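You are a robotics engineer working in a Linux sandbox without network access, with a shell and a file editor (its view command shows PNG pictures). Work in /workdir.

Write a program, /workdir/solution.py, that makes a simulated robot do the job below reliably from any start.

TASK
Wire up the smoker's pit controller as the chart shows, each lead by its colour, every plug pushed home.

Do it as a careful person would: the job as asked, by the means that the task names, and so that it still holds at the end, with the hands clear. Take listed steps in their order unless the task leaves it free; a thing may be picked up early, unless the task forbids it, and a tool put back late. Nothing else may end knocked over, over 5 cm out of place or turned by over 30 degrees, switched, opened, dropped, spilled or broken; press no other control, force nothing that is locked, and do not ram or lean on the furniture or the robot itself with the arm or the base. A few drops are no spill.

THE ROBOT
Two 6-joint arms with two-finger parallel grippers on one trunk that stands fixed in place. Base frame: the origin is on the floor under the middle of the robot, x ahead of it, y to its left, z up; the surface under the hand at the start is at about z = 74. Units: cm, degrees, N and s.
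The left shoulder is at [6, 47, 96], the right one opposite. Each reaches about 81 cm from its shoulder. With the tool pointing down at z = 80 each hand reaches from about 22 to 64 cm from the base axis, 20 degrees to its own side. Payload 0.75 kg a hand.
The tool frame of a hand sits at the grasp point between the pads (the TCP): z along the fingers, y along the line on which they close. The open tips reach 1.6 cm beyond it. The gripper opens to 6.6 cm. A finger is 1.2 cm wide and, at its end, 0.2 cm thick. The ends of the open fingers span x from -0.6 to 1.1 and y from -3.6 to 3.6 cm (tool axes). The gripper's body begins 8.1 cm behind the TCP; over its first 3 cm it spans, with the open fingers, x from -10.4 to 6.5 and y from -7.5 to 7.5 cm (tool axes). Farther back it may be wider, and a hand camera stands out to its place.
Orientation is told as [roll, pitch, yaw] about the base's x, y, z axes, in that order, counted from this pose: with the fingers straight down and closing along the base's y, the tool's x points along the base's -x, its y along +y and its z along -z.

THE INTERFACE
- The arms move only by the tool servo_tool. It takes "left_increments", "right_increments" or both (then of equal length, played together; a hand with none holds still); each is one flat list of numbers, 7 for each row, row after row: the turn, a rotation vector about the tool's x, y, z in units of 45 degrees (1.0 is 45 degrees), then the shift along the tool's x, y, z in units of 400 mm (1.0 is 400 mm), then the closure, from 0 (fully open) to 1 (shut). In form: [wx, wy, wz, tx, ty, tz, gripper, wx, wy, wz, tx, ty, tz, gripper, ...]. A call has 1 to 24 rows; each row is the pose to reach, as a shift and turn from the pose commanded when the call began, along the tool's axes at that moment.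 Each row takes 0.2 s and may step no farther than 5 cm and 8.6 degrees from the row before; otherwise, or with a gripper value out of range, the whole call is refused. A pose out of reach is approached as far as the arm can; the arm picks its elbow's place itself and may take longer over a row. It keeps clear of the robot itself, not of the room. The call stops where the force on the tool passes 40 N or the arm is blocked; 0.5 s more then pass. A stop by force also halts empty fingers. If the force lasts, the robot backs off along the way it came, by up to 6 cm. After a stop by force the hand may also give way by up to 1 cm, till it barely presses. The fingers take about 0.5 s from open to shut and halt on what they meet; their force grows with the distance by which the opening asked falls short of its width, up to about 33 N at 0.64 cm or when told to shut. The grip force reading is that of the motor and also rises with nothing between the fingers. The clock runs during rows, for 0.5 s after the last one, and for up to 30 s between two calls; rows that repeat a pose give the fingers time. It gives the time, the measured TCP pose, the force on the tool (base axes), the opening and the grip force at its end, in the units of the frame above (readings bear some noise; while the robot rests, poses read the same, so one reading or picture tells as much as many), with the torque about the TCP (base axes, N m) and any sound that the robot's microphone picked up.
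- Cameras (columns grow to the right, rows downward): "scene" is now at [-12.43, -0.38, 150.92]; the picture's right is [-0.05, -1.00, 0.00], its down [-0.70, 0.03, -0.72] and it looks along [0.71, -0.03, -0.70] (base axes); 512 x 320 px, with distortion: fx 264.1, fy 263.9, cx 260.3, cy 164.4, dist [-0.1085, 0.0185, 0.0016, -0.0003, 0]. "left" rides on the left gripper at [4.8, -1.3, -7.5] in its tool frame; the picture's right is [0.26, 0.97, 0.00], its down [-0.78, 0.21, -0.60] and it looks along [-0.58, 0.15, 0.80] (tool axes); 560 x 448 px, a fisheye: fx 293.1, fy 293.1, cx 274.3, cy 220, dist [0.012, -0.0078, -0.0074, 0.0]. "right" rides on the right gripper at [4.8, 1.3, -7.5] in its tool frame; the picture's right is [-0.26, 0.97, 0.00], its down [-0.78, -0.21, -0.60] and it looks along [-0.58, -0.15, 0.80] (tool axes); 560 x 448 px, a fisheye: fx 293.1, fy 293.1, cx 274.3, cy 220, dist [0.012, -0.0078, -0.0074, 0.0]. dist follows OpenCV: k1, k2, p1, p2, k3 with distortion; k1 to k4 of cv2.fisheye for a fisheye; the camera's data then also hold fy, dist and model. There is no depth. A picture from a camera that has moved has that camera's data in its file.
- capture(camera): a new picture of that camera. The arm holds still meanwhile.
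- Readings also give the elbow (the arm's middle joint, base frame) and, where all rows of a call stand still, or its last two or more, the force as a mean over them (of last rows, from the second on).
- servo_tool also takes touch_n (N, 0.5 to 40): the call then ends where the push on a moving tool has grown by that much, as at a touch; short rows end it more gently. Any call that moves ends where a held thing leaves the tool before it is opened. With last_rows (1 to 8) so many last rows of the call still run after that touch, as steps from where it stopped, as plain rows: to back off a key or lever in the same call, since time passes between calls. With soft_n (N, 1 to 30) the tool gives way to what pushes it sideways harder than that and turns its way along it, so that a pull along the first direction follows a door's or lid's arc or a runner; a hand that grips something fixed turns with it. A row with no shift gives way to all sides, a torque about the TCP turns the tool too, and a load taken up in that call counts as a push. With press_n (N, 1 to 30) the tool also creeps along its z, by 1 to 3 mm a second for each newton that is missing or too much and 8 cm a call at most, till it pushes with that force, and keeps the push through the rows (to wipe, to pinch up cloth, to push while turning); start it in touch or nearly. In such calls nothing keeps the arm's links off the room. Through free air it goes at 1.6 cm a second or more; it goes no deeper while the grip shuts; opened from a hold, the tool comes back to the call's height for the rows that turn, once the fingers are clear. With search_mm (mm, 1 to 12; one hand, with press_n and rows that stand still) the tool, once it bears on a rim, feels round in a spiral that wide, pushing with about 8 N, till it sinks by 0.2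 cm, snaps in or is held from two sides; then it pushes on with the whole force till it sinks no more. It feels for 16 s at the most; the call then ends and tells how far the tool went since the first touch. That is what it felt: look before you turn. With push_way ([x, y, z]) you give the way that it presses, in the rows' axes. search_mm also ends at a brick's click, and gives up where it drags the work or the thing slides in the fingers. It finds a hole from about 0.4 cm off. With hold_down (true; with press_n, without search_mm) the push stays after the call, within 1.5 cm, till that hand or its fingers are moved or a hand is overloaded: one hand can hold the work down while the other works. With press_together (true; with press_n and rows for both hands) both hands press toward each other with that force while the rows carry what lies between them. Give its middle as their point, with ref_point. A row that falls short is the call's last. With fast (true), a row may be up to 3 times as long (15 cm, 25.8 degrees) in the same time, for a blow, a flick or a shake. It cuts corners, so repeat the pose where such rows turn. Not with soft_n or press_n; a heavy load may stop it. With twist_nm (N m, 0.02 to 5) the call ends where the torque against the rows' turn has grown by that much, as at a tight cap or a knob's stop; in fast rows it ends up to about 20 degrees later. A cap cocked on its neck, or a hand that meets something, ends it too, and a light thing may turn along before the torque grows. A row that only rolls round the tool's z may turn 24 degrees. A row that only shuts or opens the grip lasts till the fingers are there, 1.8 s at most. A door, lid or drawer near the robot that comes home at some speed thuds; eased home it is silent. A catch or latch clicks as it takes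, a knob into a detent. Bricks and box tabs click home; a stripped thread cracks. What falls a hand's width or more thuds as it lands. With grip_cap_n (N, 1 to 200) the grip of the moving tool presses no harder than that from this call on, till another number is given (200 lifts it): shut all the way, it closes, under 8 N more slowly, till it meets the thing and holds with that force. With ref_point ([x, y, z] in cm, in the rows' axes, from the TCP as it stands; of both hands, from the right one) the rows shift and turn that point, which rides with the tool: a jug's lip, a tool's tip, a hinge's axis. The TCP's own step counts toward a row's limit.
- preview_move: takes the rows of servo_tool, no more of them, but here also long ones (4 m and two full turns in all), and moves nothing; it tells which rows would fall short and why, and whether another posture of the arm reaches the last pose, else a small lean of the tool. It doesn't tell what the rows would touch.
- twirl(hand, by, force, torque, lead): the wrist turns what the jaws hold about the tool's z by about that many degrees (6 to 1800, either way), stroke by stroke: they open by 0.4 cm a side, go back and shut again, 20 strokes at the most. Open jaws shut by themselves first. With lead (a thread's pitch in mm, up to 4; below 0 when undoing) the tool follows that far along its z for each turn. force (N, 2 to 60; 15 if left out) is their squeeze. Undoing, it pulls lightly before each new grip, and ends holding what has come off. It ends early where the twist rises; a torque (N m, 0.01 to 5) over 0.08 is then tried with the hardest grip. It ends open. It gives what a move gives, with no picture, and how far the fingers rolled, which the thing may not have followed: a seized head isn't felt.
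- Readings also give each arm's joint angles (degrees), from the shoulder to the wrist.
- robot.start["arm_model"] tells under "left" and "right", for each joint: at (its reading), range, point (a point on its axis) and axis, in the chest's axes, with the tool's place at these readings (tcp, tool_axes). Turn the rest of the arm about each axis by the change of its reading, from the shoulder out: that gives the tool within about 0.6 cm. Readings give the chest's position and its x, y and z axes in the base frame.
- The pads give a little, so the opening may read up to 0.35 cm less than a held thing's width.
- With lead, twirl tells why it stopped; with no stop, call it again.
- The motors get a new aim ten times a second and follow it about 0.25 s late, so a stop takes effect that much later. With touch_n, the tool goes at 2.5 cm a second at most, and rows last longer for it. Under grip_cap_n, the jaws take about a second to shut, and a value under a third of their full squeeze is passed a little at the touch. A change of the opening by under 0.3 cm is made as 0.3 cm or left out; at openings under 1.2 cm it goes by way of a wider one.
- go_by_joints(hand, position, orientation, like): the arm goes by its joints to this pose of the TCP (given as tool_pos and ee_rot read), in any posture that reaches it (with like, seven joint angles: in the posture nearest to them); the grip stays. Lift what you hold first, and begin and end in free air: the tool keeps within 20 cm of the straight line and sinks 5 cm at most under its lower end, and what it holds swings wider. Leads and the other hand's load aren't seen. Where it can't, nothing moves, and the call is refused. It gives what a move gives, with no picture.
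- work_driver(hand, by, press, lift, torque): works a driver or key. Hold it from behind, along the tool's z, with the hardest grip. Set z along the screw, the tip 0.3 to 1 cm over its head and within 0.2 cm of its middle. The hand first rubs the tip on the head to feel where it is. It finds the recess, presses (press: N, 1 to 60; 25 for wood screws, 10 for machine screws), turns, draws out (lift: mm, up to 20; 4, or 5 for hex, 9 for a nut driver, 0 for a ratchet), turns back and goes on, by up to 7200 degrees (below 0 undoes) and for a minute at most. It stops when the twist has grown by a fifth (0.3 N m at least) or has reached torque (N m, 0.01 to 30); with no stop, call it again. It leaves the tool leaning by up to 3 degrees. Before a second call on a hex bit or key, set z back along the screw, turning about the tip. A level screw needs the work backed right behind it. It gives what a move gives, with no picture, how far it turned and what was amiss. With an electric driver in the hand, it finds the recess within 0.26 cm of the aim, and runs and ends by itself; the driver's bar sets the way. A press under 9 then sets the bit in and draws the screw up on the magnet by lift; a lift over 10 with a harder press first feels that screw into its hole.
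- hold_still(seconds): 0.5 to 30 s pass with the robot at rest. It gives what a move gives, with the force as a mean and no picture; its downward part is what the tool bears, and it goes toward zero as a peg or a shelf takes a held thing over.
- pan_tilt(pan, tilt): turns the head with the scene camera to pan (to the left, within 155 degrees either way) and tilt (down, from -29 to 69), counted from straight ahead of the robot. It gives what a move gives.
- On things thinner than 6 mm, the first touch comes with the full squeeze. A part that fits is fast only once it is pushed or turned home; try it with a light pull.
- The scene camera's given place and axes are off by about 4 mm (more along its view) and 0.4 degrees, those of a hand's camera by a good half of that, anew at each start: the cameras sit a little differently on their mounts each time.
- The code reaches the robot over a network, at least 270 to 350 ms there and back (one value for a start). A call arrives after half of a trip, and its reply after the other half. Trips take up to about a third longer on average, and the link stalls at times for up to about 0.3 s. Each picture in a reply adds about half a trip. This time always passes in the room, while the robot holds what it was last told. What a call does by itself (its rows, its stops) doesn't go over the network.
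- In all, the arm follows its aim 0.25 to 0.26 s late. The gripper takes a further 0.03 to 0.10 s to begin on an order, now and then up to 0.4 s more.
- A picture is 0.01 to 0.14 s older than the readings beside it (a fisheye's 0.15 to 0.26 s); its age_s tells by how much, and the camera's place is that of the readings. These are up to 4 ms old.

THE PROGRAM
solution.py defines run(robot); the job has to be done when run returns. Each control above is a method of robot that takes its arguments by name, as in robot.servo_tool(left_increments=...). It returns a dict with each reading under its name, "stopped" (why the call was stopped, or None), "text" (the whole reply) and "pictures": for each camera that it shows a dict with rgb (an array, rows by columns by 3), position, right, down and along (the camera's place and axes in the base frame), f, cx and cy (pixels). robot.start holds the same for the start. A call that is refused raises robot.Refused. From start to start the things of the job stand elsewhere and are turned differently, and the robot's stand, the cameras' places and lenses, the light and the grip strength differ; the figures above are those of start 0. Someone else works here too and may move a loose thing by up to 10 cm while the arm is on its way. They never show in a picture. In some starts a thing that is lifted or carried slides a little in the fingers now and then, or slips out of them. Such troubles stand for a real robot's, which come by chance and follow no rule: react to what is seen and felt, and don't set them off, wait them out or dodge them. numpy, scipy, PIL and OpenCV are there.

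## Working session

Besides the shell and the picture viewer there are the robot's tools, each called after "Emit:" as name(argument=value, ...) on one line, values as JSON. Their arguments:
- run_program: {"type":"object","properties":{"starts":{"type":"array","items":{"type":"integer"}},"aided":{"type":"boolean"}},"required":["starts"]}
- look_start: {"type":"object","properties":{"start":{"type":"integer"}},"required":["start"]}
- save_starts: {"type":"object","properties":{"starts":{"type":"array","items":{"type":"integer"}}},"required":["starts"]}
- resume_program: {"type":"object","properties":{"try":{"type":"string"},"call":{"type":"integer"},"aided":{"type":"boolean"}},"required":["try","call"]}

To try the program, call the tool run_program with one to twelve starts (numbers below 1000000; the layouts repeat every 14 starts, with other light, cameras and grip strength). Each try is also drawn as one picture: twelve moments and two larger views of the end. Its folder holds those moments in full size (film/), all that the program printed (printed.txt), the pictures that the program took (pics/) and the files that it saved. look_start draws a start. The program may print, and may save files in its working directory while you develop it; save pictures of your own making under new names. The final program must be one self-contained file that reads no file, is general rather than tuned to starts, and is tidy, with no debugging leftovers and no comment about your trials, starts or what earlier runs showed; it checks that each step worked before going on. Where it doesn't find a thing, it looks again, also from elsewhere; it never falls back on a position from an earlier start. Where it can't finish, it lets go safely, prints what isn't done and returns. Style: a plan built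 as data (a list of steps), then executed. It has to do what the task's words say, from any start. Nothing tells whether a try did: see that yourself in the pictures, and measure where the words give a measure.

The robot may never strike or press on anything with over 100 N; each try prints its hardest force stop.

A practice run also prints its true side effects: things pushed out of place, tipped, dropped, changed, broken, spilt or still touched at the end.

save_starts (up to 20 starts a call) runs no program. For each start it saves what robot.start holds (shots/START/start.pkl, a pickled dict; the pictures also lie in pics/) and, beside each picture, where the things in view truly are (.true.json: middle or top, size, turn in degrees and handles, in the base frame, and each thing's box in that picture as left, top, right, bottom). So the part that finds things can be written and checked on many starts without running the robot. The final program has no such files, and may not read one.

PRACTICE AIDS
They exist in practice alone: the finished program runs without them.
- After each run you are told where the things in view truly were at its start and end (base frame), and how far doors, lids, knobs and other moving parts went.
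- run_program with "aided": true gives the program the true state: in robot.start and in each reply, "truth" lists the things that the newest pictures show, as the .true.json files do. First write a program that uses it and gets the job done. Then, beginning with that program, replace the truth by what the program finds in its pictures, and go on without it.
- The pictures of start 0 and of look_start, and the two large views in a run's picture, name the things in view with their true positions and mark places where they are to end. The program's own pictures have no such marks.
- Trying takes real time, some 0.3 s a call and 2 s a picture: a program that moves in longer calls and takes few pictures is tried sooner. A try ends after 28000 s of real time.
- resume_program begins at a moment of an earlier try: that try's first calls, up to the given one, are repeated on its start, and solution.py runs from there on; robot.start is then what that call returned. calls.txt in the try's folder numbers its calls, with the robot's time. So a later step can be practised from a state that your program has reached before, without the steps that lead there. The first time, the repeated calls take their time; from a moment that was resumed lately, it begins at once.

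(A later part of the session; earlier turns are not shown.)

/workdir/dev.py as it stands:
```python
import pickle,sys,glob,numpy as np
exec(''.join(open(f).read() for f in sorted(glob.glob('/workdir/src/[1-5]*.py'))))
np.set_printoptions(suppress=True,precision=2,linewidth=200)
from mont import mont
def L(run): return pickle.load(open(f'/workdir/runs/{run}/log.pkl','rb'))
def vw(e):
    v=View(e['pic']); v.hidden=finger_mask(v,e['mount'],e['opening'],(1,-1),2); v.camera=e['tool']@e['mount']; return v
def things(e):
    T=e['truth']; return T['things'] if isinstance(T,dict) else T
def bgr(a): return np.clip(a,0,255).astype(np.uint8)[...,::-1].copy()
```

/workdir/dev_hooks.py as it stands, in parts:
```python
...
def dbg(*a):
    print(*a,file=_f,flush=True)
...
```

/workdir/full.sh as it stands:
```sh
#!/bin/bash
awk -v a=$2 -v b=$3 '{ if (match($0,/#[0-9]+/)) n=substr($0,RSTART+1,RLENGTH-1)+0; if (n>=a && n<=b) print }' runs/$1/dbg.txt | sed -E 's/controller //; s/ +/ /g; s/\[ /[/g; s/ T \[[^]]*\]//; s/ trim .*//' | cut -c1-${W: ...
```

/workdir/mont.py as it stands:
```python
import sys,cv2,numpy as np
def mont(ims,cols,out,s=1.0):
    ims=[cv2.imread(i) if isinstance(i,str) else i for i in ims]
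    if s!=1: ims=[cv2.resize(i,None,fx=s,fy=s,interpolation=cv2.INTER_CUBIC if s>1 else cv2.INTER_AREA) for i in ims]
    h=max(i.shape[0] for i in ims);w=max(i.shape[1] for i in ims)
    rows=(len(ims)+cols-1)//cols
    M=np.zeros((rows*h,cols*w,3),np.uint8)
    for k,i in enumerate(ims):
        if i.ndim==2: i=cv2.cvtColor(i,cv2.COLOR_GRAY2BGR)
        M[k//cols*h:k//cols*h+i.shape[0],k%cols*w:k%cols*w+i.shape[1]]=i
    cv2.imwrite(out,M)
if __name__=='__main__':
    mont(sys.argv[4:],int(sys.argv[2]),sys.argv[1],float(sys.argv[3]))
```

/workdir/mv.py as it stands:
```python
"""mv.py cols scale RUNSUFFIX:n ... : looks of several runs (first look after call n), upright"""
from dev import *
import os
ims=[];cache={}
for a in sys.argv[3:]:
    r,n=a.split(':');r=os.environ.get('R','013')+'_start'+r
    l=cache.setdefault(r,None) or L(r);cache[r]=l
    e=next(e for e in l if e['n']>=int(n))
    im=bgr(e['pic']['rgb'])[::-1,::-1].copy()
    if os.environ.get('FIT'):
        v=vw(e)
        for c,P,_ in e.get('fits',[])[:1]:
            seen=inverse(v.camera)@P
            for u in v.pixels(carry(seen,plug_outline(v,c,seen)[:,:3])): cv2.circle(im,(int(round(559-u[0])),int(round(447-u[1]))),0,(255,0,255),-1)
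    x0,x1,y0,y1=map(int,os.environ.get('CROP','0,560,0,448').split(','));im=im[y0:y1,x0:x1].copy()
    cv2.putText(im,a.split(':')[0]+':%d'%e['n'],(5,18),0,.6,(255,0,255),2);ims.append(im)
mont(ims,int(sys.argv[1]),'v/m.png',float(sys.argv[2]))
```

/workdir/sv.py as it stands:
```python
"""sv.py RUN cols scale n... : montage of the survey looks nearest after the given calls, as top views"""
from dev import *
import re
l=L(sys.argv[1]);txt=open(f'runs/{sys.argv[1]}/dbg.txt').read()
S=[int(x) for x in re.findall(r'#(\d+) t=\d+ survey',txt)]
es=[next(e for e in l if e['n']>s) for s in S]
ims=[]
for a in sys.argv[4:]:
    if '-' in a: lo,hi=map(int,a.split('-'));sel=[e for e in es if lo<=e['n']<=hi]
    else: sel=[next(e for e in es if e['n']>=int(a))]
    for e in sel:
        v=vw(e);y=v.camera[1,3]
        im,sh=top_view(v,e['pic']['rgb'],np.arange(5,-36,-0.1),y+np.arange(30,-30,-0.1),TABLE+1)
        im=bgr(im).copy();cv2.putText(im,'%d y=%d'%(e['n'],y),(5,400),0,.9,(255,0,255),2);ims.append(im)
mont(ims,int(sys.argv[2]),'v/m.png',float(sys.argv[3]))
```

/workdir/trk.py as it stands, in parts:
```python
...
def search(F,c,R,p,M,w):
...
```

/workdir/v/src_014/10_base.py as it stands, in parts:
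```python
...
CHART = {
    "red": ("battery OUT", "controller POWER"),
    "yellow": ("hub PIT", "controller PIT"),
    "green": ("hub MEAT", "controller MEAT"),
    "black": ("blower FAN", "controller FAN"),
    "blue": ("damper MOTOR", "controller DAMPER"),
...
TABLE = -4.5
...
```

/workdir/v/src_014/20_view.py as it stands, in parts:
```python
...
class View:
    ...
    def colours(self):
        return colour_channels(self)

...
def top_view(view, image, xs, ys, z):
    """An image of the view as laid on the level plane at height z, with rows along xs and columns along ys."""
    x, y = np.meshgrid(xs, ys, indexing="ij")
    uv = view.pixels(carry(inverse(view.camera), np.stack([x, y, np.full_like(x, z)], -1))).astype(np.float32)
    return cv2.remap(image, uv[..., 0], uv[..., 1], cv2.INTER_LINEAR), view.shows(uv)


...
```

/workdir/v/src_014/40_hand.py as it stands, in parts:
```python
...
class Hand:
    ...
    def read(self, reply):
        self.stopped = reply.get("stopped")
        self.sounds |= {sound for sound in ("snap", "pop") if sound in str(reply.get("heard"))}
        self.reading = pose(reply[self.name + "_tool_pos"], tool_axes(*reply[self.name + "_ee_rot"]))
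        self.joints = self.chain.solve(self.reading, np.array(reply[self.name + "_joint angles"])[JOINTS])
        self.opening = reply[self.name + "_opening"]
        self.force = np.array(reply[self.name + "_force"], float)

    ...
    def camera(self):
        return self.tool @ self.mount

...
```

```bash
cd /workdir && cat pushes.py; python3 pushes.py 014 | head -80
```

```text
"""pushes.py RUN [filter] : one line per push_home"""
import sys,re,glob,numpy as np
for d in sorted(glob.glob('runs/%s*'%sys.argv[1]),key=lambda s:int(s.split('start')[1])):
    cur=None;F0=None;fit=''
    for l in open(d+'/dbg.txt'):
        m=re.match(r'#(\d+) t=(\d+) plug_in\((\w+), (.*)\)',l)
        if m: who=m[3][:3]+('C' if 'contr' in m[4] else 'D')
        m=re.search(r'creep err .* F \[([^\]]*)\]',l)
        if m: F0=np.array(m[1].split(),float)
        m=re.search(r' fit \w+ \[([^\]]*)\] (\d+/\d+).*?(true .*) mine',l)
        if m: fit=' '.join(m[3].split()[4:])
        m=re.match(r'#(\d+) t=(\d+) push_home\((\w)',l)
        if m: cur='%s #%s %s %s F0 %d [%s]:'%(d.split('start')[1],m[1],who,m[3],F0[0],fit)
        m=re.search(r'lean (\S+) F \[([^\]]*)\].*tip \[([^\]]*)\](.*)',l)
        if m and cur and float(m[1])>0:
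            F=np.array(m[2].split(),float)-F0;t=np.array(m[3].split(),float)
            cur+=' %s|%.2f(%d,%d,%d)%s'%(m[1],t[0],*F,'S' if 'STOP' in m[4] else '')
        if '-> push_home' in l:
            cur+=' '+l.split()[-1]
            if all(re.search(f,cur) for f in sys.argv[2:]): print(cur)
            cur=None
28 #66 bluD r F0 -7 [0 tilt -3]: 8|0.39(0,3,-1) 14|0.74(-2,7,-2) 19|0.99(-10,4,0) 24|1.38(-15,4,1) True
28 #106 bluC r F0 -10 [0 tilt 1]: 8|0.48(4,13,-1) 14|0.84(-6,3,-4) 19|1.08(-5,14,0) 24|1.33(-5,20,0) 29|1.55(-16,8,-1) True
28 #172 redD l F0 -12 [-1 tilt -2]: 8|0.24(-1,-1,-1) 14|0.45(-7,0,-3) 19|0.90(-6,-1,-6) True
28 #211 redC l F0 -12 [-180 tilt -2]: 8|0.26(0,-6,0) 14|0.44(-6,-4,0) 19|0.88(-1,-12,-1) True
28 #252 greD l F0 -9 [-1 tilt -3]: 8|0.41(1,-5,0) 14|0.78(0,-7,0) 19|0.99(-9,-4,0) 24|1.44(-11,-5,0) True
28 #293 greC l F0 -12 [0 tilt -1]: 8|0.46(-4,0,0) 14|0.88(2,-16,-1) 19|1.41(-4,-10,-2) True
28 #330 yelC l F0 -9 [-1 tilt -4]: 8|0.39(2,-8,-1) 14|0.78(-2,-9,-2) 19|0.98(-7,-9,0) 24|1.36(-14,-3,-3) True
28 #368 yelD l F0 -10 [1 tilt -2]: 8|0.42(1,-5,-1) 14|0.81(-1,-3,-4) 19|1.00(-7,-2,-4) 24|1.40(-9,-5,-3) True
28 #454 blaD r F0 -9 [0 tilt 0]: 8|0.37(6,12,-1) 14|0.67(-2,7,0) 19|1.10(-7,4,-2) True
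28 #524 bluD r F0 -7 [-180 tilt -4]: 8|0.37(-1,3,-3) 14|0.73(1,6,-4) 19|0.98(-10,4,-1) 24|1.43(-10,3,-2) True
28 #602 blaC l F0 -12 [137 tilt -2]: 8|0.23(2,-13,-1) 14|0.44(-3,-14,-1) 19|0.84(-4,-12,-3) True
28 #668 redC l F0 -14 [0 tilt -3]: 8|0.33(6,-9,0) 14|0.52(-11,-1,-2) 19|0.93(-4,-11,0) True
28 #888 bluC r F0 -8 [-5 tilt -1]: 8|0.77(-8,-1,0) 14|1.01(-8,6,-1) 19|1.27(-16,-2,-1) 24|1.29(6,10,0)S 29|1.28(-14,15,-3) 36|1.26(-22,8,-6) False
28 #907 bluC r F0 -9 [1 tilt -4]: 8|0.36(2,11,-2) 14|0.71(3,21,-3) 19|0.93(-5,16,1) 24|1.36(-5,19,-1) True
28 #1131 redD l F0 -10 [-1 tilt 0]: 8|0.34(-2,-1,-2) 14|0.61(-4,-2,-1) 19|0.99(-4,-3,-5) True
29 #62 bluD r F0 -9 [0 tilt -3]: 8|0.54(1,2,-2) 14|0.87(-8,0,-4) 19|1.14(-9,0,-5) 24|1.43(-12,1,-1) True
29 #100 bluC r F0 -10 [0 tilt 0]: 8|0.53(5,9,0) 14|0.88(-1,7,-2) 19|1.03(-15,0,0) 24|1.45(-8,9,-1) True
29 #139 redD l F0 -11 [0 tilt -1]: 8|0.35(-2,-1,-1) 14|0.61(-1,-6,-1) 19|0.99(-7,-2,-5) True
29 #176 redC l F0 -13 [0 tilt 0]: 8|0.40(3,-12,-1) 14|0.68(-4,-8,0) 19|1.11(8,-28,1) True
29 #237 greD l F0 -14 [-1 tilt -1]: 8|0.54(12,-14,0) 14|0.96(11,-17,-1) 19|1.26(-11,-3,-2) 24|1.58(-12,-7,0) True
29 #295 greC r F0 -10 [1 tilt 0]: 8|0.55(9,14,-2) 14|1.04(4,16,0) 19|1.46(-10,0,-3) True
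29 #333 yelC l F0 -12 [-1 tilt -2]: 8|0.49(9,-22,-2) 14|0.93(7,-24,-4) 19|1.42(0,-21,-4) 24|1.62(12,-21,-3)S True
29 #371 yelD l F0 -10 [0 tilt -1]: 8|0.49(-2,-1,-1) 14|0.90(3,-11,-1) 19|1.31(-7,-3,-3) 24|1.52(-11,-6,0) True
29 #410 blaC r F0 -15 [1 tilt -6]: 8|0.33(1,4,-2) 14|0.56(8,17,3) 19|0.96(0,12,0) True
29 #448 blaD r F0 -8 [0 tilt 1]: 8|0.48(-4,1,-1) 14|0.80(0,7,0) 19|1.25(-5,5,-2) True
30 #62 bluD r F0 -11 [-1 tilt -1]: 8|0.43(0,1,-1) 14|0.80(-4,0,-1) 19|0.98(-13,-1,0) 24|1.08(-18,0,1) 29|1.24(-24,0,-1) 36|2.15(-13,3,-2) False
30 #81 bluD r F0 -13 [0 tilt -1]: 8|0.58(0,0,-1) 14|0.96(-8,-1,0) 19|1.06(-13,2,5) 24|1.07(-22,-1,2) 29|1.00(9,2,0)S 36|1.08(-21,1,0) False
30 #100 bluD r F0 -9 [-1 tilt 2]: 8|0.75(4,1,-2) 14|0.99(-7,1,-2) 19|1.06(-18,1,2) 24|0.99(6,4,0)S 29|1.03(-17,3,-2) 36|1.04(-23,3,-2) False
30 #154 bluD r F0 -9 [1 tilt -3]: 8|0.39(1,1,-3) 14|0.78(-4,0,-4) 19|1.08(-8,0,-4) 24|1.44(-12,0,-3) True
30 #193 bluC r F0 -11 [-179 tilt 0]: 8|0.65(4,8,-1) 14|0.95(-3,6,-2) 19|1.32(-6,5,-4) True
30 #230 redD l F0 -9 [0 tilt -1]: 8|0.38(0,-5,0) 14|0.58(-5,-2,0) 19|0.96(-5,-3,-2) True
30 #266 redC l F0 -8 [1 tilt 0]: 8|0.30(-6,4,-4) 14|0.61(-1,-15,-1) 19|1.00(-8,-7,-1) True
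30 #328 greD l F0 -11 [-1 tilt -2]: 8|0.41(7,-13,-2) 14|0.87(0,-10,0) 19|1.05(-10,-6,2) 24|1.51(-18,-2,-2) True
30 #389 greC r F0 -10 [1 tilt 0]: 8|0.56(0,8,-1) 14|0.98(0,13,-1) 19|1.50(-5,11,-3) True
30 #472 yelC l F0 -4 [0 tilt -1]: 8|0.27(0,-10,-4) 14|0.78(-3,-7,-4) 19|1.08(-7,-13,-1) 24|1.53(-10,-13,-1) True
30 #510 yelD l F0 -7 [1 tilt -2]: 8|0.44(0,-8,-1) 14|0.85(-4,-4,-1) 19|1.11(-13,-3,0) 24|1.50(-15,-6,0) True
30 #550 blaC r F0 -6 [1 tilt 1]: 8|0.37(-6,-1,-5) 14|0.57(-8,3,-4) 19|0.96(-8,4,-7) True
30 #587 blaD r F0 -8 [0 tilt -1]: 8|0.41(-1,5,-2) 14|0.64(-7,2,-1) 19|1.06(-7,3,-3) True
31 #66 bluD r F0 -10 [0 tilt -3]: 8|0.45(0,2,-1) 14|0.74(1,4,-3) 19|1.02(-7,2,-3) 24|1.22(-13,3,-3) 29|1.50(-12,6,0) True
31 #115 bluC r F0 -11 [0 tilt 0]: 8|0.55(3,10,-2) 14|0.89(-4,7,-4) 19|1.12(-10,6,-1) 24|1.56(-7,13,-4) True
31 #158 redD l F0 -13 [0 tilt -3]: 8|0.40(6,-6,-1) 14|0.62(2,-4,-2) 19|0.98(-3,-4,-4) True
31 #199 redC l F0 -13 [-1 tilt -3]: 8|0.37(8,-13,-1) 14|0.62(0,-8,0) 19|0.99(-4,-9,-1) True
31 #261 greD l F0 -12 [179 tilt -3]: 8|0.49(5,-7,0) 14|0.81(-3,-6,-1) 19|0.95(-18,0,0) 24|1.47(-16,-1,-2) True
31 #300 greC l F0 -10 [-180 tilt -2]: 8|0.53(9,-22,2) 14|0.82(-5,-5,-1) 19|1.02(-6,-11,0) 24|1.49(-14,-5,-2) True
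31 #340 yelC l F0 -16 [-1 tilt -24]: 8|0.12(14,-23,1) 14|0.29(5,-16,-1) False
31 #355 yelC l F0 -14 [-2 tilt -33]: 8|0.39(5,-11,0) 14|0.58(11,-21,-1) 19|0.98(10,-23,-3) 24|1.83(-17,1,-1) 29|1.98(17,-15,-3)S 36|2.45(20,-18,-2)S False
31 #374 yelC l F0 -14 [-1 tilt -88]: 8|1.34(4,-1,0) 14|1.54(-11,0,-1) 19|1.72(1,-19,5) 24|1.65(20,-19,-1)S 29|1.65(19,-20,-1)S 36|1.66(19,-19,-1)S False
31 #393 yelC l F0 -6 [-2 tilt -89]: 8|1.28(-6,5,0) 14|1.65(-6,-5,1) 19|1.69(-7,-12,2) 24|1.63(14,-16,-1)S 29|1.63(12,-13,-2)S 36|1.65(12,-13,-2)S False
31 #412 yelC l F0 -13 [-2 tilt -89]: 8|1.55(9,-8,-1) 14|1.62(-5,-6,0) 19|1.65(-20,2,2) 24|1.62(20,-20,-1)S 29|1.62(15,-15,-2)S 36|1.68(-10,-17,-2) False
31 #431 yelC l F0 -9 [-2 tilt -89]: 8|1.42(12,-11,-2) 14|1.53(-11,0,-1) 19|1.49(14,-13,-2)S 24|1.57(-17,-1,-4) 29|1.52(14,-15,-3)S 36|1.53(13,-13,-5)S False
31 #450 yelC l F0 -13 [-2 tilt -89]: 8|1.33(19,-20,-2) 14|1.62(-7,-4,1) 19|1.66(-1,-18,4) 24|1.60(19,-22,-3)S 29|1.61(19,-21,-2)S 36|1.62(19,-20,-2)S False
31 #522 yelC l F0 -11 [105 tilt -3]: 8|0.41(-4,0,-1) 14|0.73(4,-19,2) 19|0.77(-10,-8,1) 24|0.89(-9,-17,2) 29|0.93(-20,-7,1) 36|1.48(-22,-6,-4) True
31 #562 yelD l F0 -9 [1 tilt -1]: 8|0.38(1,-2,-2) 14|0.82(-3,-2,-4) 19|1.26(-6,-4,-3) True
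31 #612 blaC r F0 -18 [-1 tilt 4]: 8|0.44(0,4,0) 14|0.73(20,33,5) 19|0.78(10,9,-1)S 24|1.05(8,5,-3)S 29|1.14(7,6,-4)S 36|1.34(4,3,-3)S False
31 #631 blaC r F0 -18 [-1 tilt 10]: 8|0.56(5,11,0) 14|0.89(-5,5,0) 19|0.92(7,6,-1)S 24|0.92(3,1,-2)S 29|0.92(1,0,-1)S 36|0.93(1,-2,-3)S False
31 #737 blaC r F0 -15 [133 tilt -2]: 8|0.38(5,14,0) 14|0.64(4,18,0) 19|1.15(10,29,0) True
31 #774 blaD r F0 -11 [-180 tilt 0]: 8|0.42(-4,2,-3) 14|0.67(-5,2,-2) 19|1.01(-6,5,-4) 24|1.22(-21,0,1) True
32 #66 bluD r F0 -11 [0 tilt -4]: 8|0.53(1,2,0) 14|0.83(-2,2,-1) 19|1.18(-4,3,-5) 24|1.46(-16,1,3) True
32 #118 bluC r F0 -10 [0 tilt 0]: 8|0.48(2,9,-4) 14|0.83(-3,4,-2) 19|1.12(-9,7,-2) 24|1.59(-8,12,-3) True
32 #206 redC l F0 -13 [0 tilt -1]: 8|0.37(10,-17,0) 14|0.53(-2,-10,0) 19|1.01(-1,-13,-1) True
32 #244 redD l F0 -11 [67 tilt -2]: 8|0.31(2,-4,-1) 14|0.70(0,-5,-2) 19|1.00(-7,-5,0) True
32 #308 greD l F0 -9 [0 tilt -1]: 8|0.40(1,-6,-1) 14|0.85(2,-10,-2) 19|1.09(-7,-6,-1) 24|1.47(-4,-13,-2) True
32 #368 greC r F0 -3 [30 tilt 0]: 8|0.46(-11,-12,0) 14|0.96(1,17,-2) 19|1.09(-16,1,-1) 24|1.11(10,15,-1)S 29|1.17(-26,-6,-4) 36|1.19(-25,1,-5) False
32 #387 greC r F0 -11 [111 tilt -1]: 8|0.26(5,19,-2) 14|0.73(4,22,-1) 19|0.88(-14,6,1) 24|0.92(-6,23,0) 29|0.90(18,31,0)S 36|1.04(-21,8,-6) False
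32 #406 greC r F0 -12 [-100 tilt 0]: 8|0.57(5,17,-1) 14|0.98(2,20,-3) 19|1.09(-17,-1,0) 24|1.12(17,29,-3)S 29|1.19(-7,25,-4) 36|1.22(-23,3,-6) False
32 #425 greC r F0 -10 [80 tilt -1]: 8|0.51(7,21,-3) 14|0.87(3,22,-4) 19|0.99(-14,4,-2) 24|1.05(-15,10,-1) 29|1.12(14,23,-3)S 36|1.17(-11,20,-8) False
32 #444 greC r F0 -10 [80 tilt -1]: 8|0.59(2,11,-2) 14|1.02(-3,10,-2) 19|1.17(-18,-3,0) 24|1.23(14,27,-3)S 29|1.31(-5,27,-9) 36|1.36(-23,5,-5) False
32 #463 greC r F0 -11 [-175 tilt 0]: 8|0.36(0,8,-2) 14|0.82(3,20,-5) 19|1.03(-10,7,-1) 24|1.11(16,27,-3)S 29|1.20(-4,26,-7) 36|1.22(-10,25,-8) False
32 #482 greC r F0 -11 [97 tilt -3]: 8|0.60(3,14,-1) 14|0.83(-12,0,1) 19|0.89(-4,24,-1) 24|0.92(16,26,-5)S 29|1.03(-9,23,-6) 36|1.11(-7,31,-6) False
32 #534 greC r F0 -6 [148 tilt 0]: 8|0.57(3,11,-3) 14|1.05(0,13,-3) 19|1.55(-3,12,-3) True
32 #586 yelD l F0 -13 [-1 tilt -2]: 8|0.44(0,-5,0) 14|0.81(2,-10,0) 19|1.22(0,-10,-3) 24|1.41(-18,-4,0) True
32 #664 blaC r F0 -13 [0 tilt -1]: 8|0.43(-2,4,0) 14|0.70(-9,2,0) 19|1.12(6,28,-1) True
32 #701 blaD r F0 -11 [0 tilt 2]: 8|0.52(4,9,0) 14|0.72(-7,4,0) 19|1.14(-2,10,-4) True
33 #64 bluD r F0 -5 [1 tilt -2]: 8|0.50(-4,-1,-3) 14|0.79(-8,0,-2) 19|1.04(-10,1,0) 24|1.35(-15,0,-2) 29|1.76(-17,0,-3) True
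33 #104 bluC r F0 -13 [1 tilt -1]: 8|0.65(2,7,-1) 14|0.84(-5,8,0) 19|0.95(-15,1,1) 24|1.10(-5,18,0) 29|1.21(5,3,-5)S 36|2.22(11,12,-1)S False
33 #126 bluC r F0 -12 [4 tilt -5]: 8|1.82(9,10,-1) 14|1.91(-8,6,3) 19|1.85(1,1,-3)S 24|1.93(-6,18,-2) 29|1.85(1,0,-3)S 36|1.88(0,0,-2)S False
33 #180 bluC r F0 -9 [1 tilt -2]: 8|0.37(2,10,0) 14|0.77(-9,-1,-1) 19|1.12(-5,10,-2) 24|1.34(-21,-3,0) True
33 #249 redD l F0 -15 [-180 tilt -2]: 8|0.33(0,0,-3) 14|0.53(-7,0,-1) 19|0.94(-6,0,-4) True
33 #289 redC l F0 -14 [-1 tilt -1]: 8|0.41(5,-9,-1) 14|0.57(0,-10,-1) 19|1.06(3,-17,0) True
33 #389 greD l F0 -9 [-87 tilt -2]: 8|0.52(5,-9,-3) 14|1.00(2,-6,-3) 19|1.34(-2,-6,-1) 24|1.62(-15,-7,0) True
```

```bash
cd /workdir && python3 sv.py 014_start28 3 0.9 0-130 && grep -n "survey(" runs/014_start28/dbg.txt | head -12
```

```text
6:#14 t=26 survey(36)
8:#16 t=29 survey(14)
15:#29 t=55 survey(-36)
17:#31 t=59 survey(-14)
21:#33 t=63 survey(7)
23:#36 t=72 survey(-7)
75:#75 t=149 survey(7)
127:#116 t=236 survey(7)
200:#180 t=381 survey(20)
250:#219 t=465 survey(-7)
252:#222 t=474 survey(-20)
304:#261 t=553 survey(-7)
```

View /workdir/v/m.png

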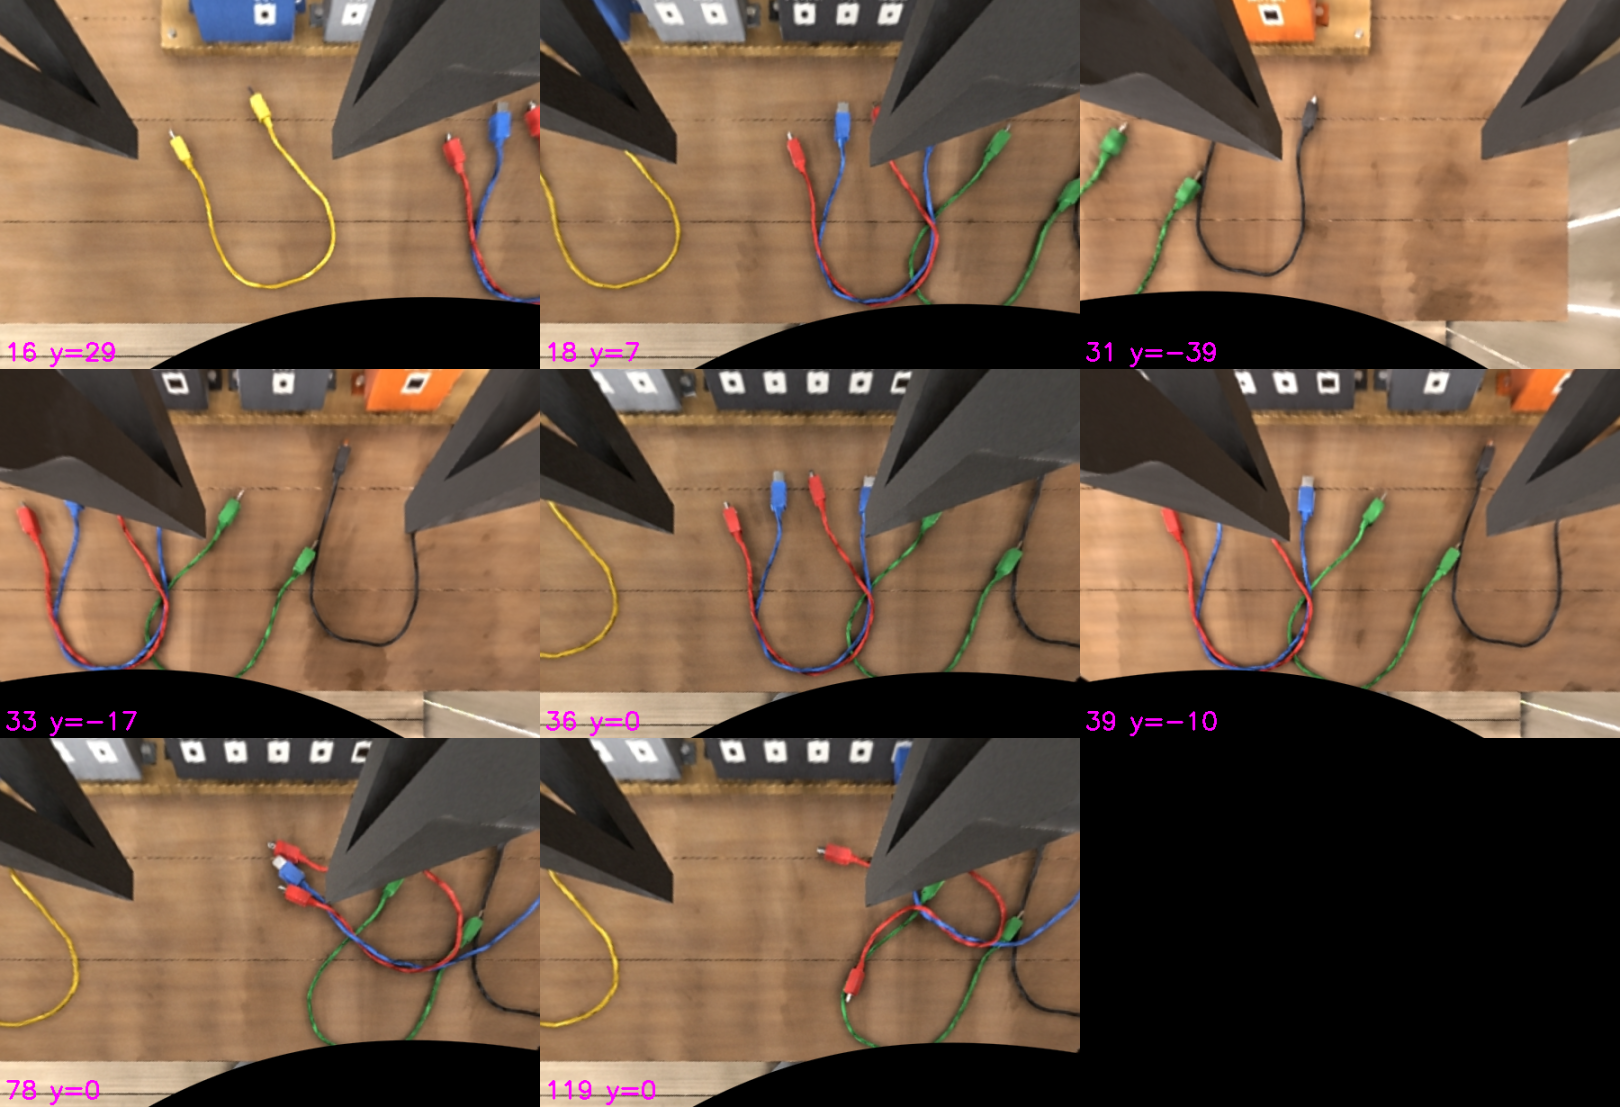

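```bash
cd /workdir && ./full.sh 014_start32 595 630 | cut -c1-200; cat t8.py | head -40
```

```text
 #595 look left jump [-0.12 0.04 0.03 0.06 -0.11 -0.01]
 fit yellow [-0.04 0.05 0. -4.36 0.26 -0.5 ] 62/62 [-1.44 21.75 0. ] [-4.4 0.2 -0.5] true [52.8, 21.7, 78.5] -1 tilt -1 mine [52.8, 21.3, 78.4]
 fit yellow [0.75 0.05 0. -4.24 0.69 -0.45] 61/61 [-1.45 21.75 0. ] [-4.2 0.7 -0.5] true [52.8, 21.7, 78.5] -1 tilt -1 mine [52.8, 21.4, 78.4]
 -> gap_at 0.04
#595 t=1239 plug_in(yellow, PIT)
#595 t=1239 locate(yellow, PIT, [])
#595 t=1239 survey(36)
 #597 look left LOST jump [-0.04 0.03 0.01 0.08 0.02 -0.11]
#597 t=1243 survey(20)
 #599 look left jump [-0.04 0.06 -0.03 -0.1 -0.08 0.03]
 -> locate [-12.9 28.43 -3.85] [0. 0. 12.]
 -> choose [left [-13.5 28.3 -2.25] [180. 34. -168.] hold0.0 None]
#599 t=1247 examine(left, yellow, [-12.9 28.43 -3.85] [0. 0. 12.], [-13.5 28.3 -2.25] [180. 34. -168.])
 #601 look left jump [0.1 0.02 0. 0.13 0.31 0.02]
 #603 look left LOST jump [-0.1 0.03 -0.02 -0.02 0. 0. ]
 measured yellow 81/116 [-12.92 28.35 -3.85] [0. 0. 13.6] true [41.3, 28.4, 74.6] 15 tilt 0 mine [41.4, 28.0, 74.5]
 -> examine [-12.92 28.35 -3.85] [0. 0. 13.6]
 -> choose [left [-13.52 28.21 -2.25] [180. 34. -166.4] hold0.0 None]
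#603 t=1255 pick(left, yellow, [-12.92 28.35 -3.85] [0. 0. 13.6], [-13.52 28.21 -2.25] [180. 34. -166.4], hold0.0)
 #605 look left LOST jump [-0.11 0.02 0.01 0.03 0.02 -0.03]
 fit yellow [0.12 0.04 -0. -0.15 0.32 0.82] 50/68 [-12.81 28.42 -3.85] [-0.1 0.3 14.4] true [41.3, 28.4, 74.6] 15 tilt 0 mine [41.5, 28.0, 74.5]
 #606 creep err [0.08 -0.03 -0.07] F [-6.4 6. 4.4]
 #607 creep err [0.13 0.02 0.12] F [-6.7 4.3 6.7]
 #608 fingers 2.4 -> 2.40 F [-3.2 2.5 4.3] q [42. 26. 126. -77. 30. 130.]
 #609 creep err [0.44 -0.2 0.5 ] F [0.4 -0.2 7. ]
 #610 creep err [0.22 -0.17 0.34] F [0.5 -0.7 8.4]
 #611 fingers 0.0 -> 1.20 F [-2.5 2.8 12. ] q [42. 28. 126. -82. 29. 134.]
 #613 ['heard: thud', 'stopped in row 9 (left hand): the held thing left the tool; the commanded pose is now the measured one']
#613 t=1275 put_away(left, yellow, [-12.92 28.35 -3.85] [0. 0. 13.6], [..])
#613 t=1275 let_go(left)
 #614 fingers 2.4 -> 2.40 F [-2.2 2.6 -1.6] q [47. 2. 117. -40. 51. 86.]
#615 t=1279 gap_at(left, yellow, PIT, [-0.46 -0. 1.94] [-180. 34.4 -180. ])
 #617 look left jump [-0.13 0.05 -0.01 -0.12 0.06 -0.26]
 fit yellow [0. 0. 0. 0. 0. 0.] 0/53 [-1.4 4.2 0. ] [0. 0. 0.] true [52.8, 21.7, 78.5] -1 tilt 1 mine [52.8, 3.8, 78.4]
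 fit yellow [0. 0. 0. 0. 0. 0.] 0/56 [-2.2 4.2 0. ] [0. 0. 0.] true [52.8, 21.7, 78.5] -1 tilt 1 mine [52.0, 3.8, 78.4]
 #619 look left jump [-0.13 0.04 -0.05 0.05 -0.04 -0.02]
 fit yellow [0. 0. 0. 0. 0. 0.] 0/44 [-1.4 4.2 0. ] [0. 0. 0.] true [52.8, 21.7, 78.5] -1 tilt 1 mine [52.8, 3.8, 78.4]
 fit yellow [0. 0. 0. 0. 0. 0.] 0/46 [-2.2 4.2 0. ] [0. 0. 0.] true [52.8, 21.7, 78.5] -1 tilt 1 mine [52.0, 3.8, 78.4]
 #621 look left jump [-0.06 0.02 0.01 -0.08 0.06 -0.08]
 fit yellow [0. 0. 0. 0. 0. 0.] 0/43 [-1.4 4.2 0. ] [0. 0. 0.] true [52.8, 21.7, 78.5] -1 tilt 1 mine [52.8, 3.8, 78.4]
 fit yellow [0. 0. 0. 0. 0. 0.] 0/46 [-2.2 4.2 0. ] [0. 0. 0.] true [52.8, 21.7, 78.5] -1 tilt 1 mine [52.0, 3.8, 78.4]
#621 t=1288 locate(yellow, PIT, [])
#621 t=1288 survey(36)
 #623 look left LOST jump [-0.03 0.03 0.02 0.02 0.04 -0.05]
#623 t=1293 survey(20)
 #625 look left jump [-0.02 0.05 -0.05 -0.04 -0.08 0.15]
#625 t=1296 survey(7)
 #627 look left jump [-0.05 -0. 0.04 0.11 -0.01 -0.17]
#627 t=1300 survey(-7)
 #630 look right jump [-0.06 -0.06 -0.01 0.03 -0.12 0.06]
#630 t=1308 survey(-20)
import pickle,sys,glob,numpy as np,time
exec(''.join(open(f).read() for f in sorted(glob.glob('/workdir/src/*.py'))))
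np.set_printoptions(suppress=True,precision=2,linewidth=200)
class R: pass
r=R();r.start=pickle.load(open('shots/0/start.pkl','rb'))
J=Job(r);J.ready=list(J.hands.values())
for bx,by in((54,5),(54,-5.2),(49,-5.2)):
    J.board=np.array([bx,by,78.5,0])
    for h in J.ready: h.begin(J.board)
    x=max(-20, TABLE_EDGE + 10 - bx)
    for h in J.ready: print(h.name,[[round(h.ease(pose([x, y * h.side, 14], angles(yaw=30 * h.side)) @ grip_pose(p)),1) for y in(26,50)] for p in(14,30,42)])
    for c,s in WIRING:
        print(s,' '.join('%s%d:%.1f/%d'%(w.hand.name[0],w.pitch,ease_at(w.hand,before_socket(c,s,11,(0,2))@grip_pose(w.pitch)),J.overhead(w.hand,c,before_socket(c,s,11,(0,2))@grip_pose(w.pitch))[2,3]) for w in ways_into(J.ready,c,s)))
    ways=ways_into(J.ready,'green','hub MEAT')
    t=time.time();h,tool,hold,spot=J.choose('green',lying(-10,-13,0),ways,0);print(h.name,hold,spot[:3,3],heading(spot),time.time()-t)
```

```bash
cd /workdir && cat > an17.py <<'EOF'
from dev import *
import re
MAP_XS, MAP_YS = np.arange(-31, -0.6, 0.25), np.arange(-62, 62, 0.25)
for d in sorted(glob.glob('runs/014*'))+['runs/013_start38']:
    run=d[5:];l=L(run);txt=open(d+'/dbg.txt').read()
    S=[int(x) for x in re.findall(r'#(\d+) t=\d+ survey',txt)][:4]
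    es=[next(e for e in l if e['n']>s) for s in S]
    leads={c:np.zeros((len(MAP_XS),len(MAP_YS)),bool) for c in CHART}
    for e in es:
        view=vw(e)
        for c,cells in leads.items():
            lead,shown=top_view(view,view.colours[c],MAP_XS,MAP_YS,TABLE+.25)
            shown&=np.abs(MAP_YS-view.camera[1,3])<30
            cells[shown]=lead[shown]>.4
    out=[]
    for a,b in itertools.combinations(CHART,2):
        near=cv2.dilate(leads[b].astype(np.uint8),np.ones((7,7),np.uint8))
        n=(near&leads[a]).sum()
        if n: out.append('%s-%s %d'%(a[:3],b[:3],n))
    print(run,int(run.split('start')[1])%14,{c[:3]:(int(leads[c].sum()),float(np.median(MAP_YS[np.nonzero(leads[c])[1]]))) for c in CHART},out)
EOF
python3 an17.py
```

```text
014_start28 0 {'red': (465, 4.0), 'yel': (518, 31.0), 'gre': (367, -13.5), 'bla': (444, -24.0), 'blu': (350, 3.75)} ['red-gre 36', 'red-bla 159', 'red-blu 155', 'gre-bla 29', 'gre-blu 18', 'bla-blu 196']
014_start29 1 {'red': (454, 18.0), 'yel': (389, 29.5), 'gre': (490, -21.25), 'bla': (575, -11.25), 'blu': (383, -8.0)} ['gre-bla 45', 'gre-blu 61', 'bla-blu 321']
014_start30 2 {'red': (383, 15.75), 'yel': (492, 30.5), 'gre': (436, -20.25), 'bla': (418, -29.5), 'blu': (349, -0.75)} ['red-yel 26', 'bla-blu 149']
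014_start31 3 {'red': (452, 11.5), 'yel': (428, 27.5), 'gre': (446, -10.75), 'bla': (541, -5.5), 'blu': (406, 4.5)} ['red-bla 22', 'red-blu 17', 'gre-bla 42', 'gre-blu 36', 'bla-blu 300']
014_start32 4 {'red': (447, 13.75), 'yel': (456, 37.25), 'gre': (431, -13.0), 'bla': (475, -4.0), 'blu': (328, 5.25)} ['red-bla 47', 'red-blu 34', 'yel-gre 22', 'gre-bla 9', 'bla-blu 278']
014_start33 5 {'red': (467, 13.0), 'yel': (484, 29.0), 'gre': (366, -18.75), 'bla': (503, -20.0), 'blu': (298, 6.25)} ['red-bla 35', 'red-blu 34', 'gre-bla 47', 'bla-blu 217']
014_start34 6 {'red': (523, 23.75), 'yel': (484, 41.25), 'gre': (349, -9.75), 'bla': (495, -9.0), 'blu': (396, -3.5)} ['gre-bla 21', 'gre-blu 20', 'bla-blu 257']
014_start35 7 {'red': (365, 10.5), 'yel': (495, 33.25), 'gre': (318, -18.5), 'bla': (476, -20.25), 'blu': (340, 4.0)} ['red-bla 29', 'red-blu 31', 'gre-bla 66', 'gre-blu 25', 'bla-blu 210']
014_start36 8 {'red': (470, 20.5), 'yel': (500, 42.25), 'gre': (449, -13.25), 'bla': (464, -24.25), 'blu': (351, 4.0)} ['red-bla 41', 'red-blu 39', 'bla-blu 218']
014_start37 9 {'red': (356, 11.625), 'yel': (448, 38.75), 'gre': (399, -22.0), 'bla': (325, -5.25), 'blu': (303, -0.5)} ['red-bla 83', 'red-blu 79', 'gre-bla 13', 'bla-blu 169']
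014_start39 11 {'red': (286, 10.875), 'yel': (334, 26.75), 'gre': (287, -17.75), 'bla': (320, -27.75), 'blu': (188, -4.75)} ['red-bla 23', 'bla-blu 126']
014_start41 13 {'red': (409, 12.75), 'yel': (472, 36.125), 'gre': (506, -22.75), 'bla': (527, -20.25), 'blu': (356, 6.5)} ['red-bla 13', 'red-blu 12', 'gre-bla 35', 'bla-blu 254']
013_start38 10 {'red': (370, 19.25), 'yel': (360, 19.75), 'gre': (454, -18.0), 'bla': (430, -19.25), 'blu': (322, -3.25)} ['red-yel 35', 'gre-bla 66', 'bla-blu 168']
```

```bash
cd /workdir && cat > an18.py <<'EOF'
import sys,re,glob,numpy as np
rows=[]
for d in sorted(glob.glob('runs/%s*'%sys.argv[1])):
    cur=None
    for l in open(d+'/dbg.txt'):
        m=re.match(r'#(\d+) t=(\d+) (\w+)\((.*)',l)
        if m and m[3]=='pick':
            cur=dict(run=d.split('start')[1],n=m[1],col=m[4].split(',')[1],ev='',err=None,done=False,hold=m[4].split('hold')[1][:4]);rows.append(cur)
        elif m and m[3] in('let_go',) : cur=None
        if cur is None: continue
        m=re.search(r'creep err \[([^\]]*)\] F \[([^\]]*)\]',l)
        if m and not cur['done']: cur['err']=np.array(m[1].split(),float);cur['F']=np.array(m[2].split(),float)
        m=re.search(r'fingers 0.0 -> (\S+)',l)
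        if m and not cur['done']: cur['done']=True;cur['open']=float(m[1])
        if 'left the tool' in l: cur['ev']+=' SLIP'
        if '-> push_home' in l: cur['ev']+='+' if 'True' in l else '-'
        if '!!' in l: cur['ev']+='!'
        m=re.search(r' fit \w+ \[([^\]]*)\] (\d+)/(\d+).*?true .* tilt (\S+)',l)
        if m and cur['done'] and 'tilt' not in cur: cur['tilt']=m[4];cur['fit']=m[2]+'/'+m[3]
rows=[r for r in rows if r['done']]
z=np.array([r['err'][2] for r in rows]);print(len(z),np.percentile(z,[5,25,50,75,90,95,100]).round(2))
for r in sorted(rows,key=lambda r:-r['err'][2]):
    if r['err'][2]>.2 or r['ev'] not in('','+'): print(r['run'],r['n'],r['col'],r['hold'],r['err'],r['F'],r['open'],r.get('tilt'),r.get('fit'),r['ev'])
EOF
python3 an18.py 014
```

```text
184 [-0.14 -0.01  0.05  0.14  0.25  0.33  0.97]
41 479  black 0.0) [0.33 0.46 0.97] [-8.6 -8.5 10.3] 0.0 None None !
32 161  red 0.0) [ 0.13 -0.33  0.82] [-6.9 10.6 10.3] 1.2 None None 
31 676  black 0.0) [0.35 0.12 0.79] [-11.1  -3.4  21.7] 0.0 None None !
33 82  blue 0.0) [0.13 0.31 0.75] [ -8.9 -12.9  10.4] 1.48 0 65/65 -!!
41 444  black 0.0) [0.36 0.21 0.63] [-11.  -12.4  15.3] 0.0 None None !
28 83  blue 0.0) [0.04 0.2  0.4 ] [-2.9 -4.2  6.1] 1.48 -1 65/69 +
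29 153  red 0.0) [ 0.16 -0.26  0.37] [ 1.8 -1.4  3.7] 1.18 0 58/66 +
33 41  blue 0.0) [0.26 0.16 0.37] [-1.3 -1.8  4.2] 1.48 -5 62/63 +
32 603  yellow 0.0) [ 0.22 -0.17  0.34] [ 0.5 -0.7  8.4] 1.2 None None  SLIP
33 341  green -0.7 [0.1  0.13 0.34] [-7.1 -9.4  7. ] 1.19 None None 
28 704  red 0.0) [ 0.16 -0.3   0.3 ] [-1.6  2.5  8.5] 1.38 None None  SLIP SLIP!
37 90  blue 0.0) [0.11 0.23 0.3 ] [-3.6 -5.6  3.8] 1.5 -4 61/67 +
31 589  black 0.0) [0.32 0.08 0.29] [-6.5 -3.   7.5] 1.19 8 44/70 --!
34 43  blue 0.0) [0.11 0.04 0.29] [-4.2 -5.6  3.9] 1.48 0 66/67 ---!
39 247  green 0.0) [0.03 0.04 0.29] [-2.7  7.9  4.5] 1.2 0 43/51 - SLIP-!!
28 125  red 0.0) [0.05 0.31 0.27] [-10.5 -12.    4.7] 1.2 None None 
34 295  green 0.0) [0.17 0.21 0.26] [-0.8 -0.1  3.5] 1.21 None None 
33 313  green 0.0) [0.3  0.14 0.25] [-3.5  9.9  5.8] 1.19 None None  SLIP SLIP!
35 445  black 0.0) [0.32 0.28 0.25] [-0.9 -0.6  2.9] 1.2 -1 36/60 +
29 77  blue 0.0) [-0.03  0.16  0.24] [-0.1  0.   4.3] 1.49 0 62/66 +
35 84  blue 0.0) [0.19 0.13 0.24] [ 0.2 -0.7  4. ] 1.47 -1 68/71 +
41 227  green 0.0) [-0.08 -0.06  0.24] [ 0.  -1.   3.9] 1.2 -1 53/56 +
28 844  red -0.7 [ 0.06 -0.22  0.23] [-0.3 -0.6  4.5] 0.0 None None !
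36 85  blue 0.0) [0.09 0.13 0.23] [-5.3 -6.8  5. ] 1.5 0 68/70 +
28 396  black 0.0) [ 0.1  -0.02  0.22] [-6.6  8.9  6. ] 1.2 None None !!!
32 279  green 0.0) [ 0.03 -0.09  0.22] [ 2.2 -2.7  4.3] 1.2 0 39/54 +
33 480  yellow 0.0) [ 0.36 -0.17  0.22] [ 0.3 -0.4  3.9] 1.19 -1 53/56 +
33 524  black 0.0) [ 0.18 -0.01  0.22] [-0.8 -0.4  3.6] 1.19 0 23/48 +
39 208  red 0.0) [ 0.14 -0.29  0.22] [-0.4  0.8  3.3] 1.2 -1 68/70 +
28 1080  red 0.0) [ 0.07 -0.12  0.21] [-11.6  15.7   3.7] 1.3 None None 
32 344  green 0.0) [0.2  0.08 0.21] [2.1 4.5 3.1] 1.17 -1 48/55 -------!
28 805  red 0.0) [0.05 0.11 0.15] [-11.3  13.8   4.8] 0.0 None None !
28 742  red -0.7 [0.13 0.06 0.12] [-0.9  3.9  6.1] 0.0 None None !
39 389  yellow 0.0) [ 0.24 -0.14  0.11] [0.6 0.  4.7] 1.2 -68 23/55 !
30 39  blue 0.0) [0.05 0.05 0.1 ] [-4.7 -6.   4.2] 1.51 4 68/75 ---!
32 745  yellow 0.0) [-0.   -0.04  0.1 ] [ 1.4 -1.3  5.1] 0.0 None None !
28 963  red 0.0) [ 0.06 -0.    0.06] [-0.2  1.   3.6] 1.2 None None !!!
31 317  yellow 0.0) [ 0.1  -0.22  0.06] [-0.3 -0.1  3.4] 1.19 -36 29/54 -------!
28 1020  red 0.0) [ 0.16 -0.05  0.04] [-1.3  4.1  2.8] 1.2 None None  SLIP
28 762  red -1.5 [0.06 0.07 0.03] [ 1.3 -0.9  2.9] 0.0 None None !
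28 722  red 0.4) [-0.02  0.2  -0.11] [-1.9  4.1  4.4] 0.26 None None !
28 783  red -2.8 [-0.01  0.21 -0.12] [-7.2 10.9  4.2] 0.26 None None !
30 406  yellow 0.0) [ 0.05  0.03 -0.12] [-2.6  2.2  4.7] 0.09 None None !
28 823  red 0.4) [ 0.02  0.1  -0.16] [-11.4  14.2   2.6] 0.34 None None !
```

```bash
cd /workdir && ./full.sh 014_start31 325 376 | grep -v creep | cut -c1-200; R=014 CROP=120,440,150,400 FIT=1 python3 mv.py 4 1.25 31:330 31:334 31:349 31:352 31:368 39:400 31:602 31:606
```

```text
 #325 fingers 0.0 -> 1.19 F [0.9 -2.3 4.4] q [43. 31. 117. -51. 36. 116.]
#326 t=683 draw_free(left, yellow)
#329 t=693 insert(left, yellow, PIT)
 #332 look left jump [-0.05 0.04 0.05 -0.15 0.04 -0.21]
 fit yellow [0.34 -0.05 0.28 -0.22 -2.23 2.05] 29/54 [-4.85 4.16 0.21] [-0.3 -2.3 2.3] true [49.6, 4.2, 78.7] 0 tilt -36 mine [48.8, 4.2, 78.6]
 fit yellow [0.31 -0.06 0.42 -0.15 -11.86 1.07] 48/63 [-4.88 4.15 0.35] [-0.3 -12. 1.4] true [49.6, 4.2, 78.7] 0 tilt -36 mine [48.7, 4.2, 78.8]
 #335 look left jump [-0.07 0.02 -0.02 0.05 0.09 0.09]
 fit yellow [-0.01 0.01 0.02 0.03 0.33 0.75] 48/64 [-4.04 4.33 0.05] [0. 0.4 0.9] true [50.4, 4.3, 78.3] -1 tilt -24 mine [49.6, 4.3, 78.5]
 fit yellow [-0.07 -0. 0.11 0.07 2.28 1.1 ] 54/65 [-4.1 4.32 0.13] [0.1 2.3 1.2] true [50.4, 4.3, 78.3] -1 tilt -24 mine [49.5, 4.3, 78.5]
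#340 t=709 push_home(left, yellow)
 #341 lean 8 F [-2. -7.9 2.9] tip [0.12 -0.26 -0.27] 
 #342 lean 14 F [-10.9 -1.3 0.8] tip [0.29 -0.3 -0.59] 
 #343 lean -2 F [-13.7 13.2 2.1] tip [0.27 -0.32 -0.73] 
 -> push_home False
#343 t=718 withdraw(left, yellow)
 #347 look left jump [-0.01 0.02 0.01 -0.09 0.08 -0. ]
 fit yellow [0.02 0.04 0.08 0.07 -0.86 1.21] 48/64 [-5.17 4.36 0.26] [-0.4 -1.6 0.8] true [49.2, 4.3, 78.6] -1 tilt -34 mine [48.4, 4.4, 78.7]
 fit yellow [-0.03 0.03 0.14 0.04 0.31 1.4 ] 47/64 [-5.22 4.36 0.32] [-0.4 -0.4 1. ] true [49.2, 4.3, 78.6] -1 tilt -34 mine [48.4, 4.4, 78.7]
 #350 look left jump [-0.06 0.02 -0.01 0.05 -0.03 0.04]
 fit yellow [0.06 0.06 0.07 0.11 -1.02 2.18] 56/67 [-3.87 4.41 0.14] [0. -0.2 0.9] true [50.4, 4.4, 78.5] -2 tilt -33 mine [49.7, 4.4, 78.6]
 fit yellow [0.05 0.06 0.07 0.09 -2.33 2.15] 60/68 [-3.89 4.41 0.14] [-0. -1.6 0.8] true [50.4, 4.4, 78.5] -2 tilt -33 mine [49.7, 4.4, 78.5]
#355 t=735 push_home(left, yellow)
 #356 lean 8 F [-9.3 1.7 2. ] tip [0.39 -0.02 -0.01] 
 #357 lean 14 F [-3.5 -8.3 0.9] tip [0.58 -0.1 -0.31] 
 #358 lean 19 F [-4. -10.2 -1. ] tip [0.98 -0.1 -0.61] 
 #359 lean 24 F [-32. 14.6 0.6] tip [1.83 0.19 -0.23] 
 #360 ['stopped in row 4 (left hand): the force on the tool passed its limit at 40 N (the readings are from after the stop); the commanded pose is now the measured one']
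 #360 lean 29 F [2.6 -2. -0.9] tip [1.98 0.11 -0.33] STOP
 #361 ['stopped in row 12 (left hand): the force on the tool passed its limit at 40 N (the readings are from after the stop); the commanded pose is now the measured one']
 #361 lean 36 F [5.3 -5. -0.3] tip [2.45 0.14 -0.1 ] STOP
 #362 lean -2 F [-8.4 9.5 -2.3] tip [2.31 0.1 -0.12] 
 -> push_home False
#362 t=756 withdraw(left, yellow)
 #366 look left jump [-0.04 0.05 0.03 -0.1 0.08 0.06]
 fit yellow [0.09 -0.02 -0.02 0.01 -0.4 0.13] 22/65 [-5.17 4.18 0.11] [-0.3 0.4 -2.3] true [48.4, 4.3, 79.0] -3 tilt -87 mine [48.4, 4.2, 78.5]
 fit yellow [0.28 0.04 -0.29 0.08 -7.97 0.29] 26/64 [-4.99 4.23 -0.16] [-0.3 -7.2 -2.1] true [48.4, 4.3, 79.0] -3 tilt -87 mine [48.6, 4.2, 78.3]
 #369 look left jump [-0.06 -0. 0.02 0.09 -0.01 0.01]
 fit yellow [0.08 -0.01 -0.02 -0.01 -0.39 0.09] 23/64 [-3.97 4.29 0.14] [0.1 0. 0. ] true [49.7, 4.4, 79.0] -1 tilt -88 mine [49.6, 4.3, 78.6]
 fit yellow [-0.76 0.07 0.71 0.07 6.7 1.14] 34/75 [-4.8 4.38 0.88] [0.2 7.1 1.1] true [49.7, 4.4, 79.0] -1 tilt -88 mine [48.8, 4.4, 79.3]
#374 t=775 push_home(left, yellow)
 #375 lean 8 F [-9.9 11.1 1.3] tip [1.34 0.75 0.31] 
 #376 lean 14 F [-26. 13.6 0.8] tip [1.54 0.8 0.21] 
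```

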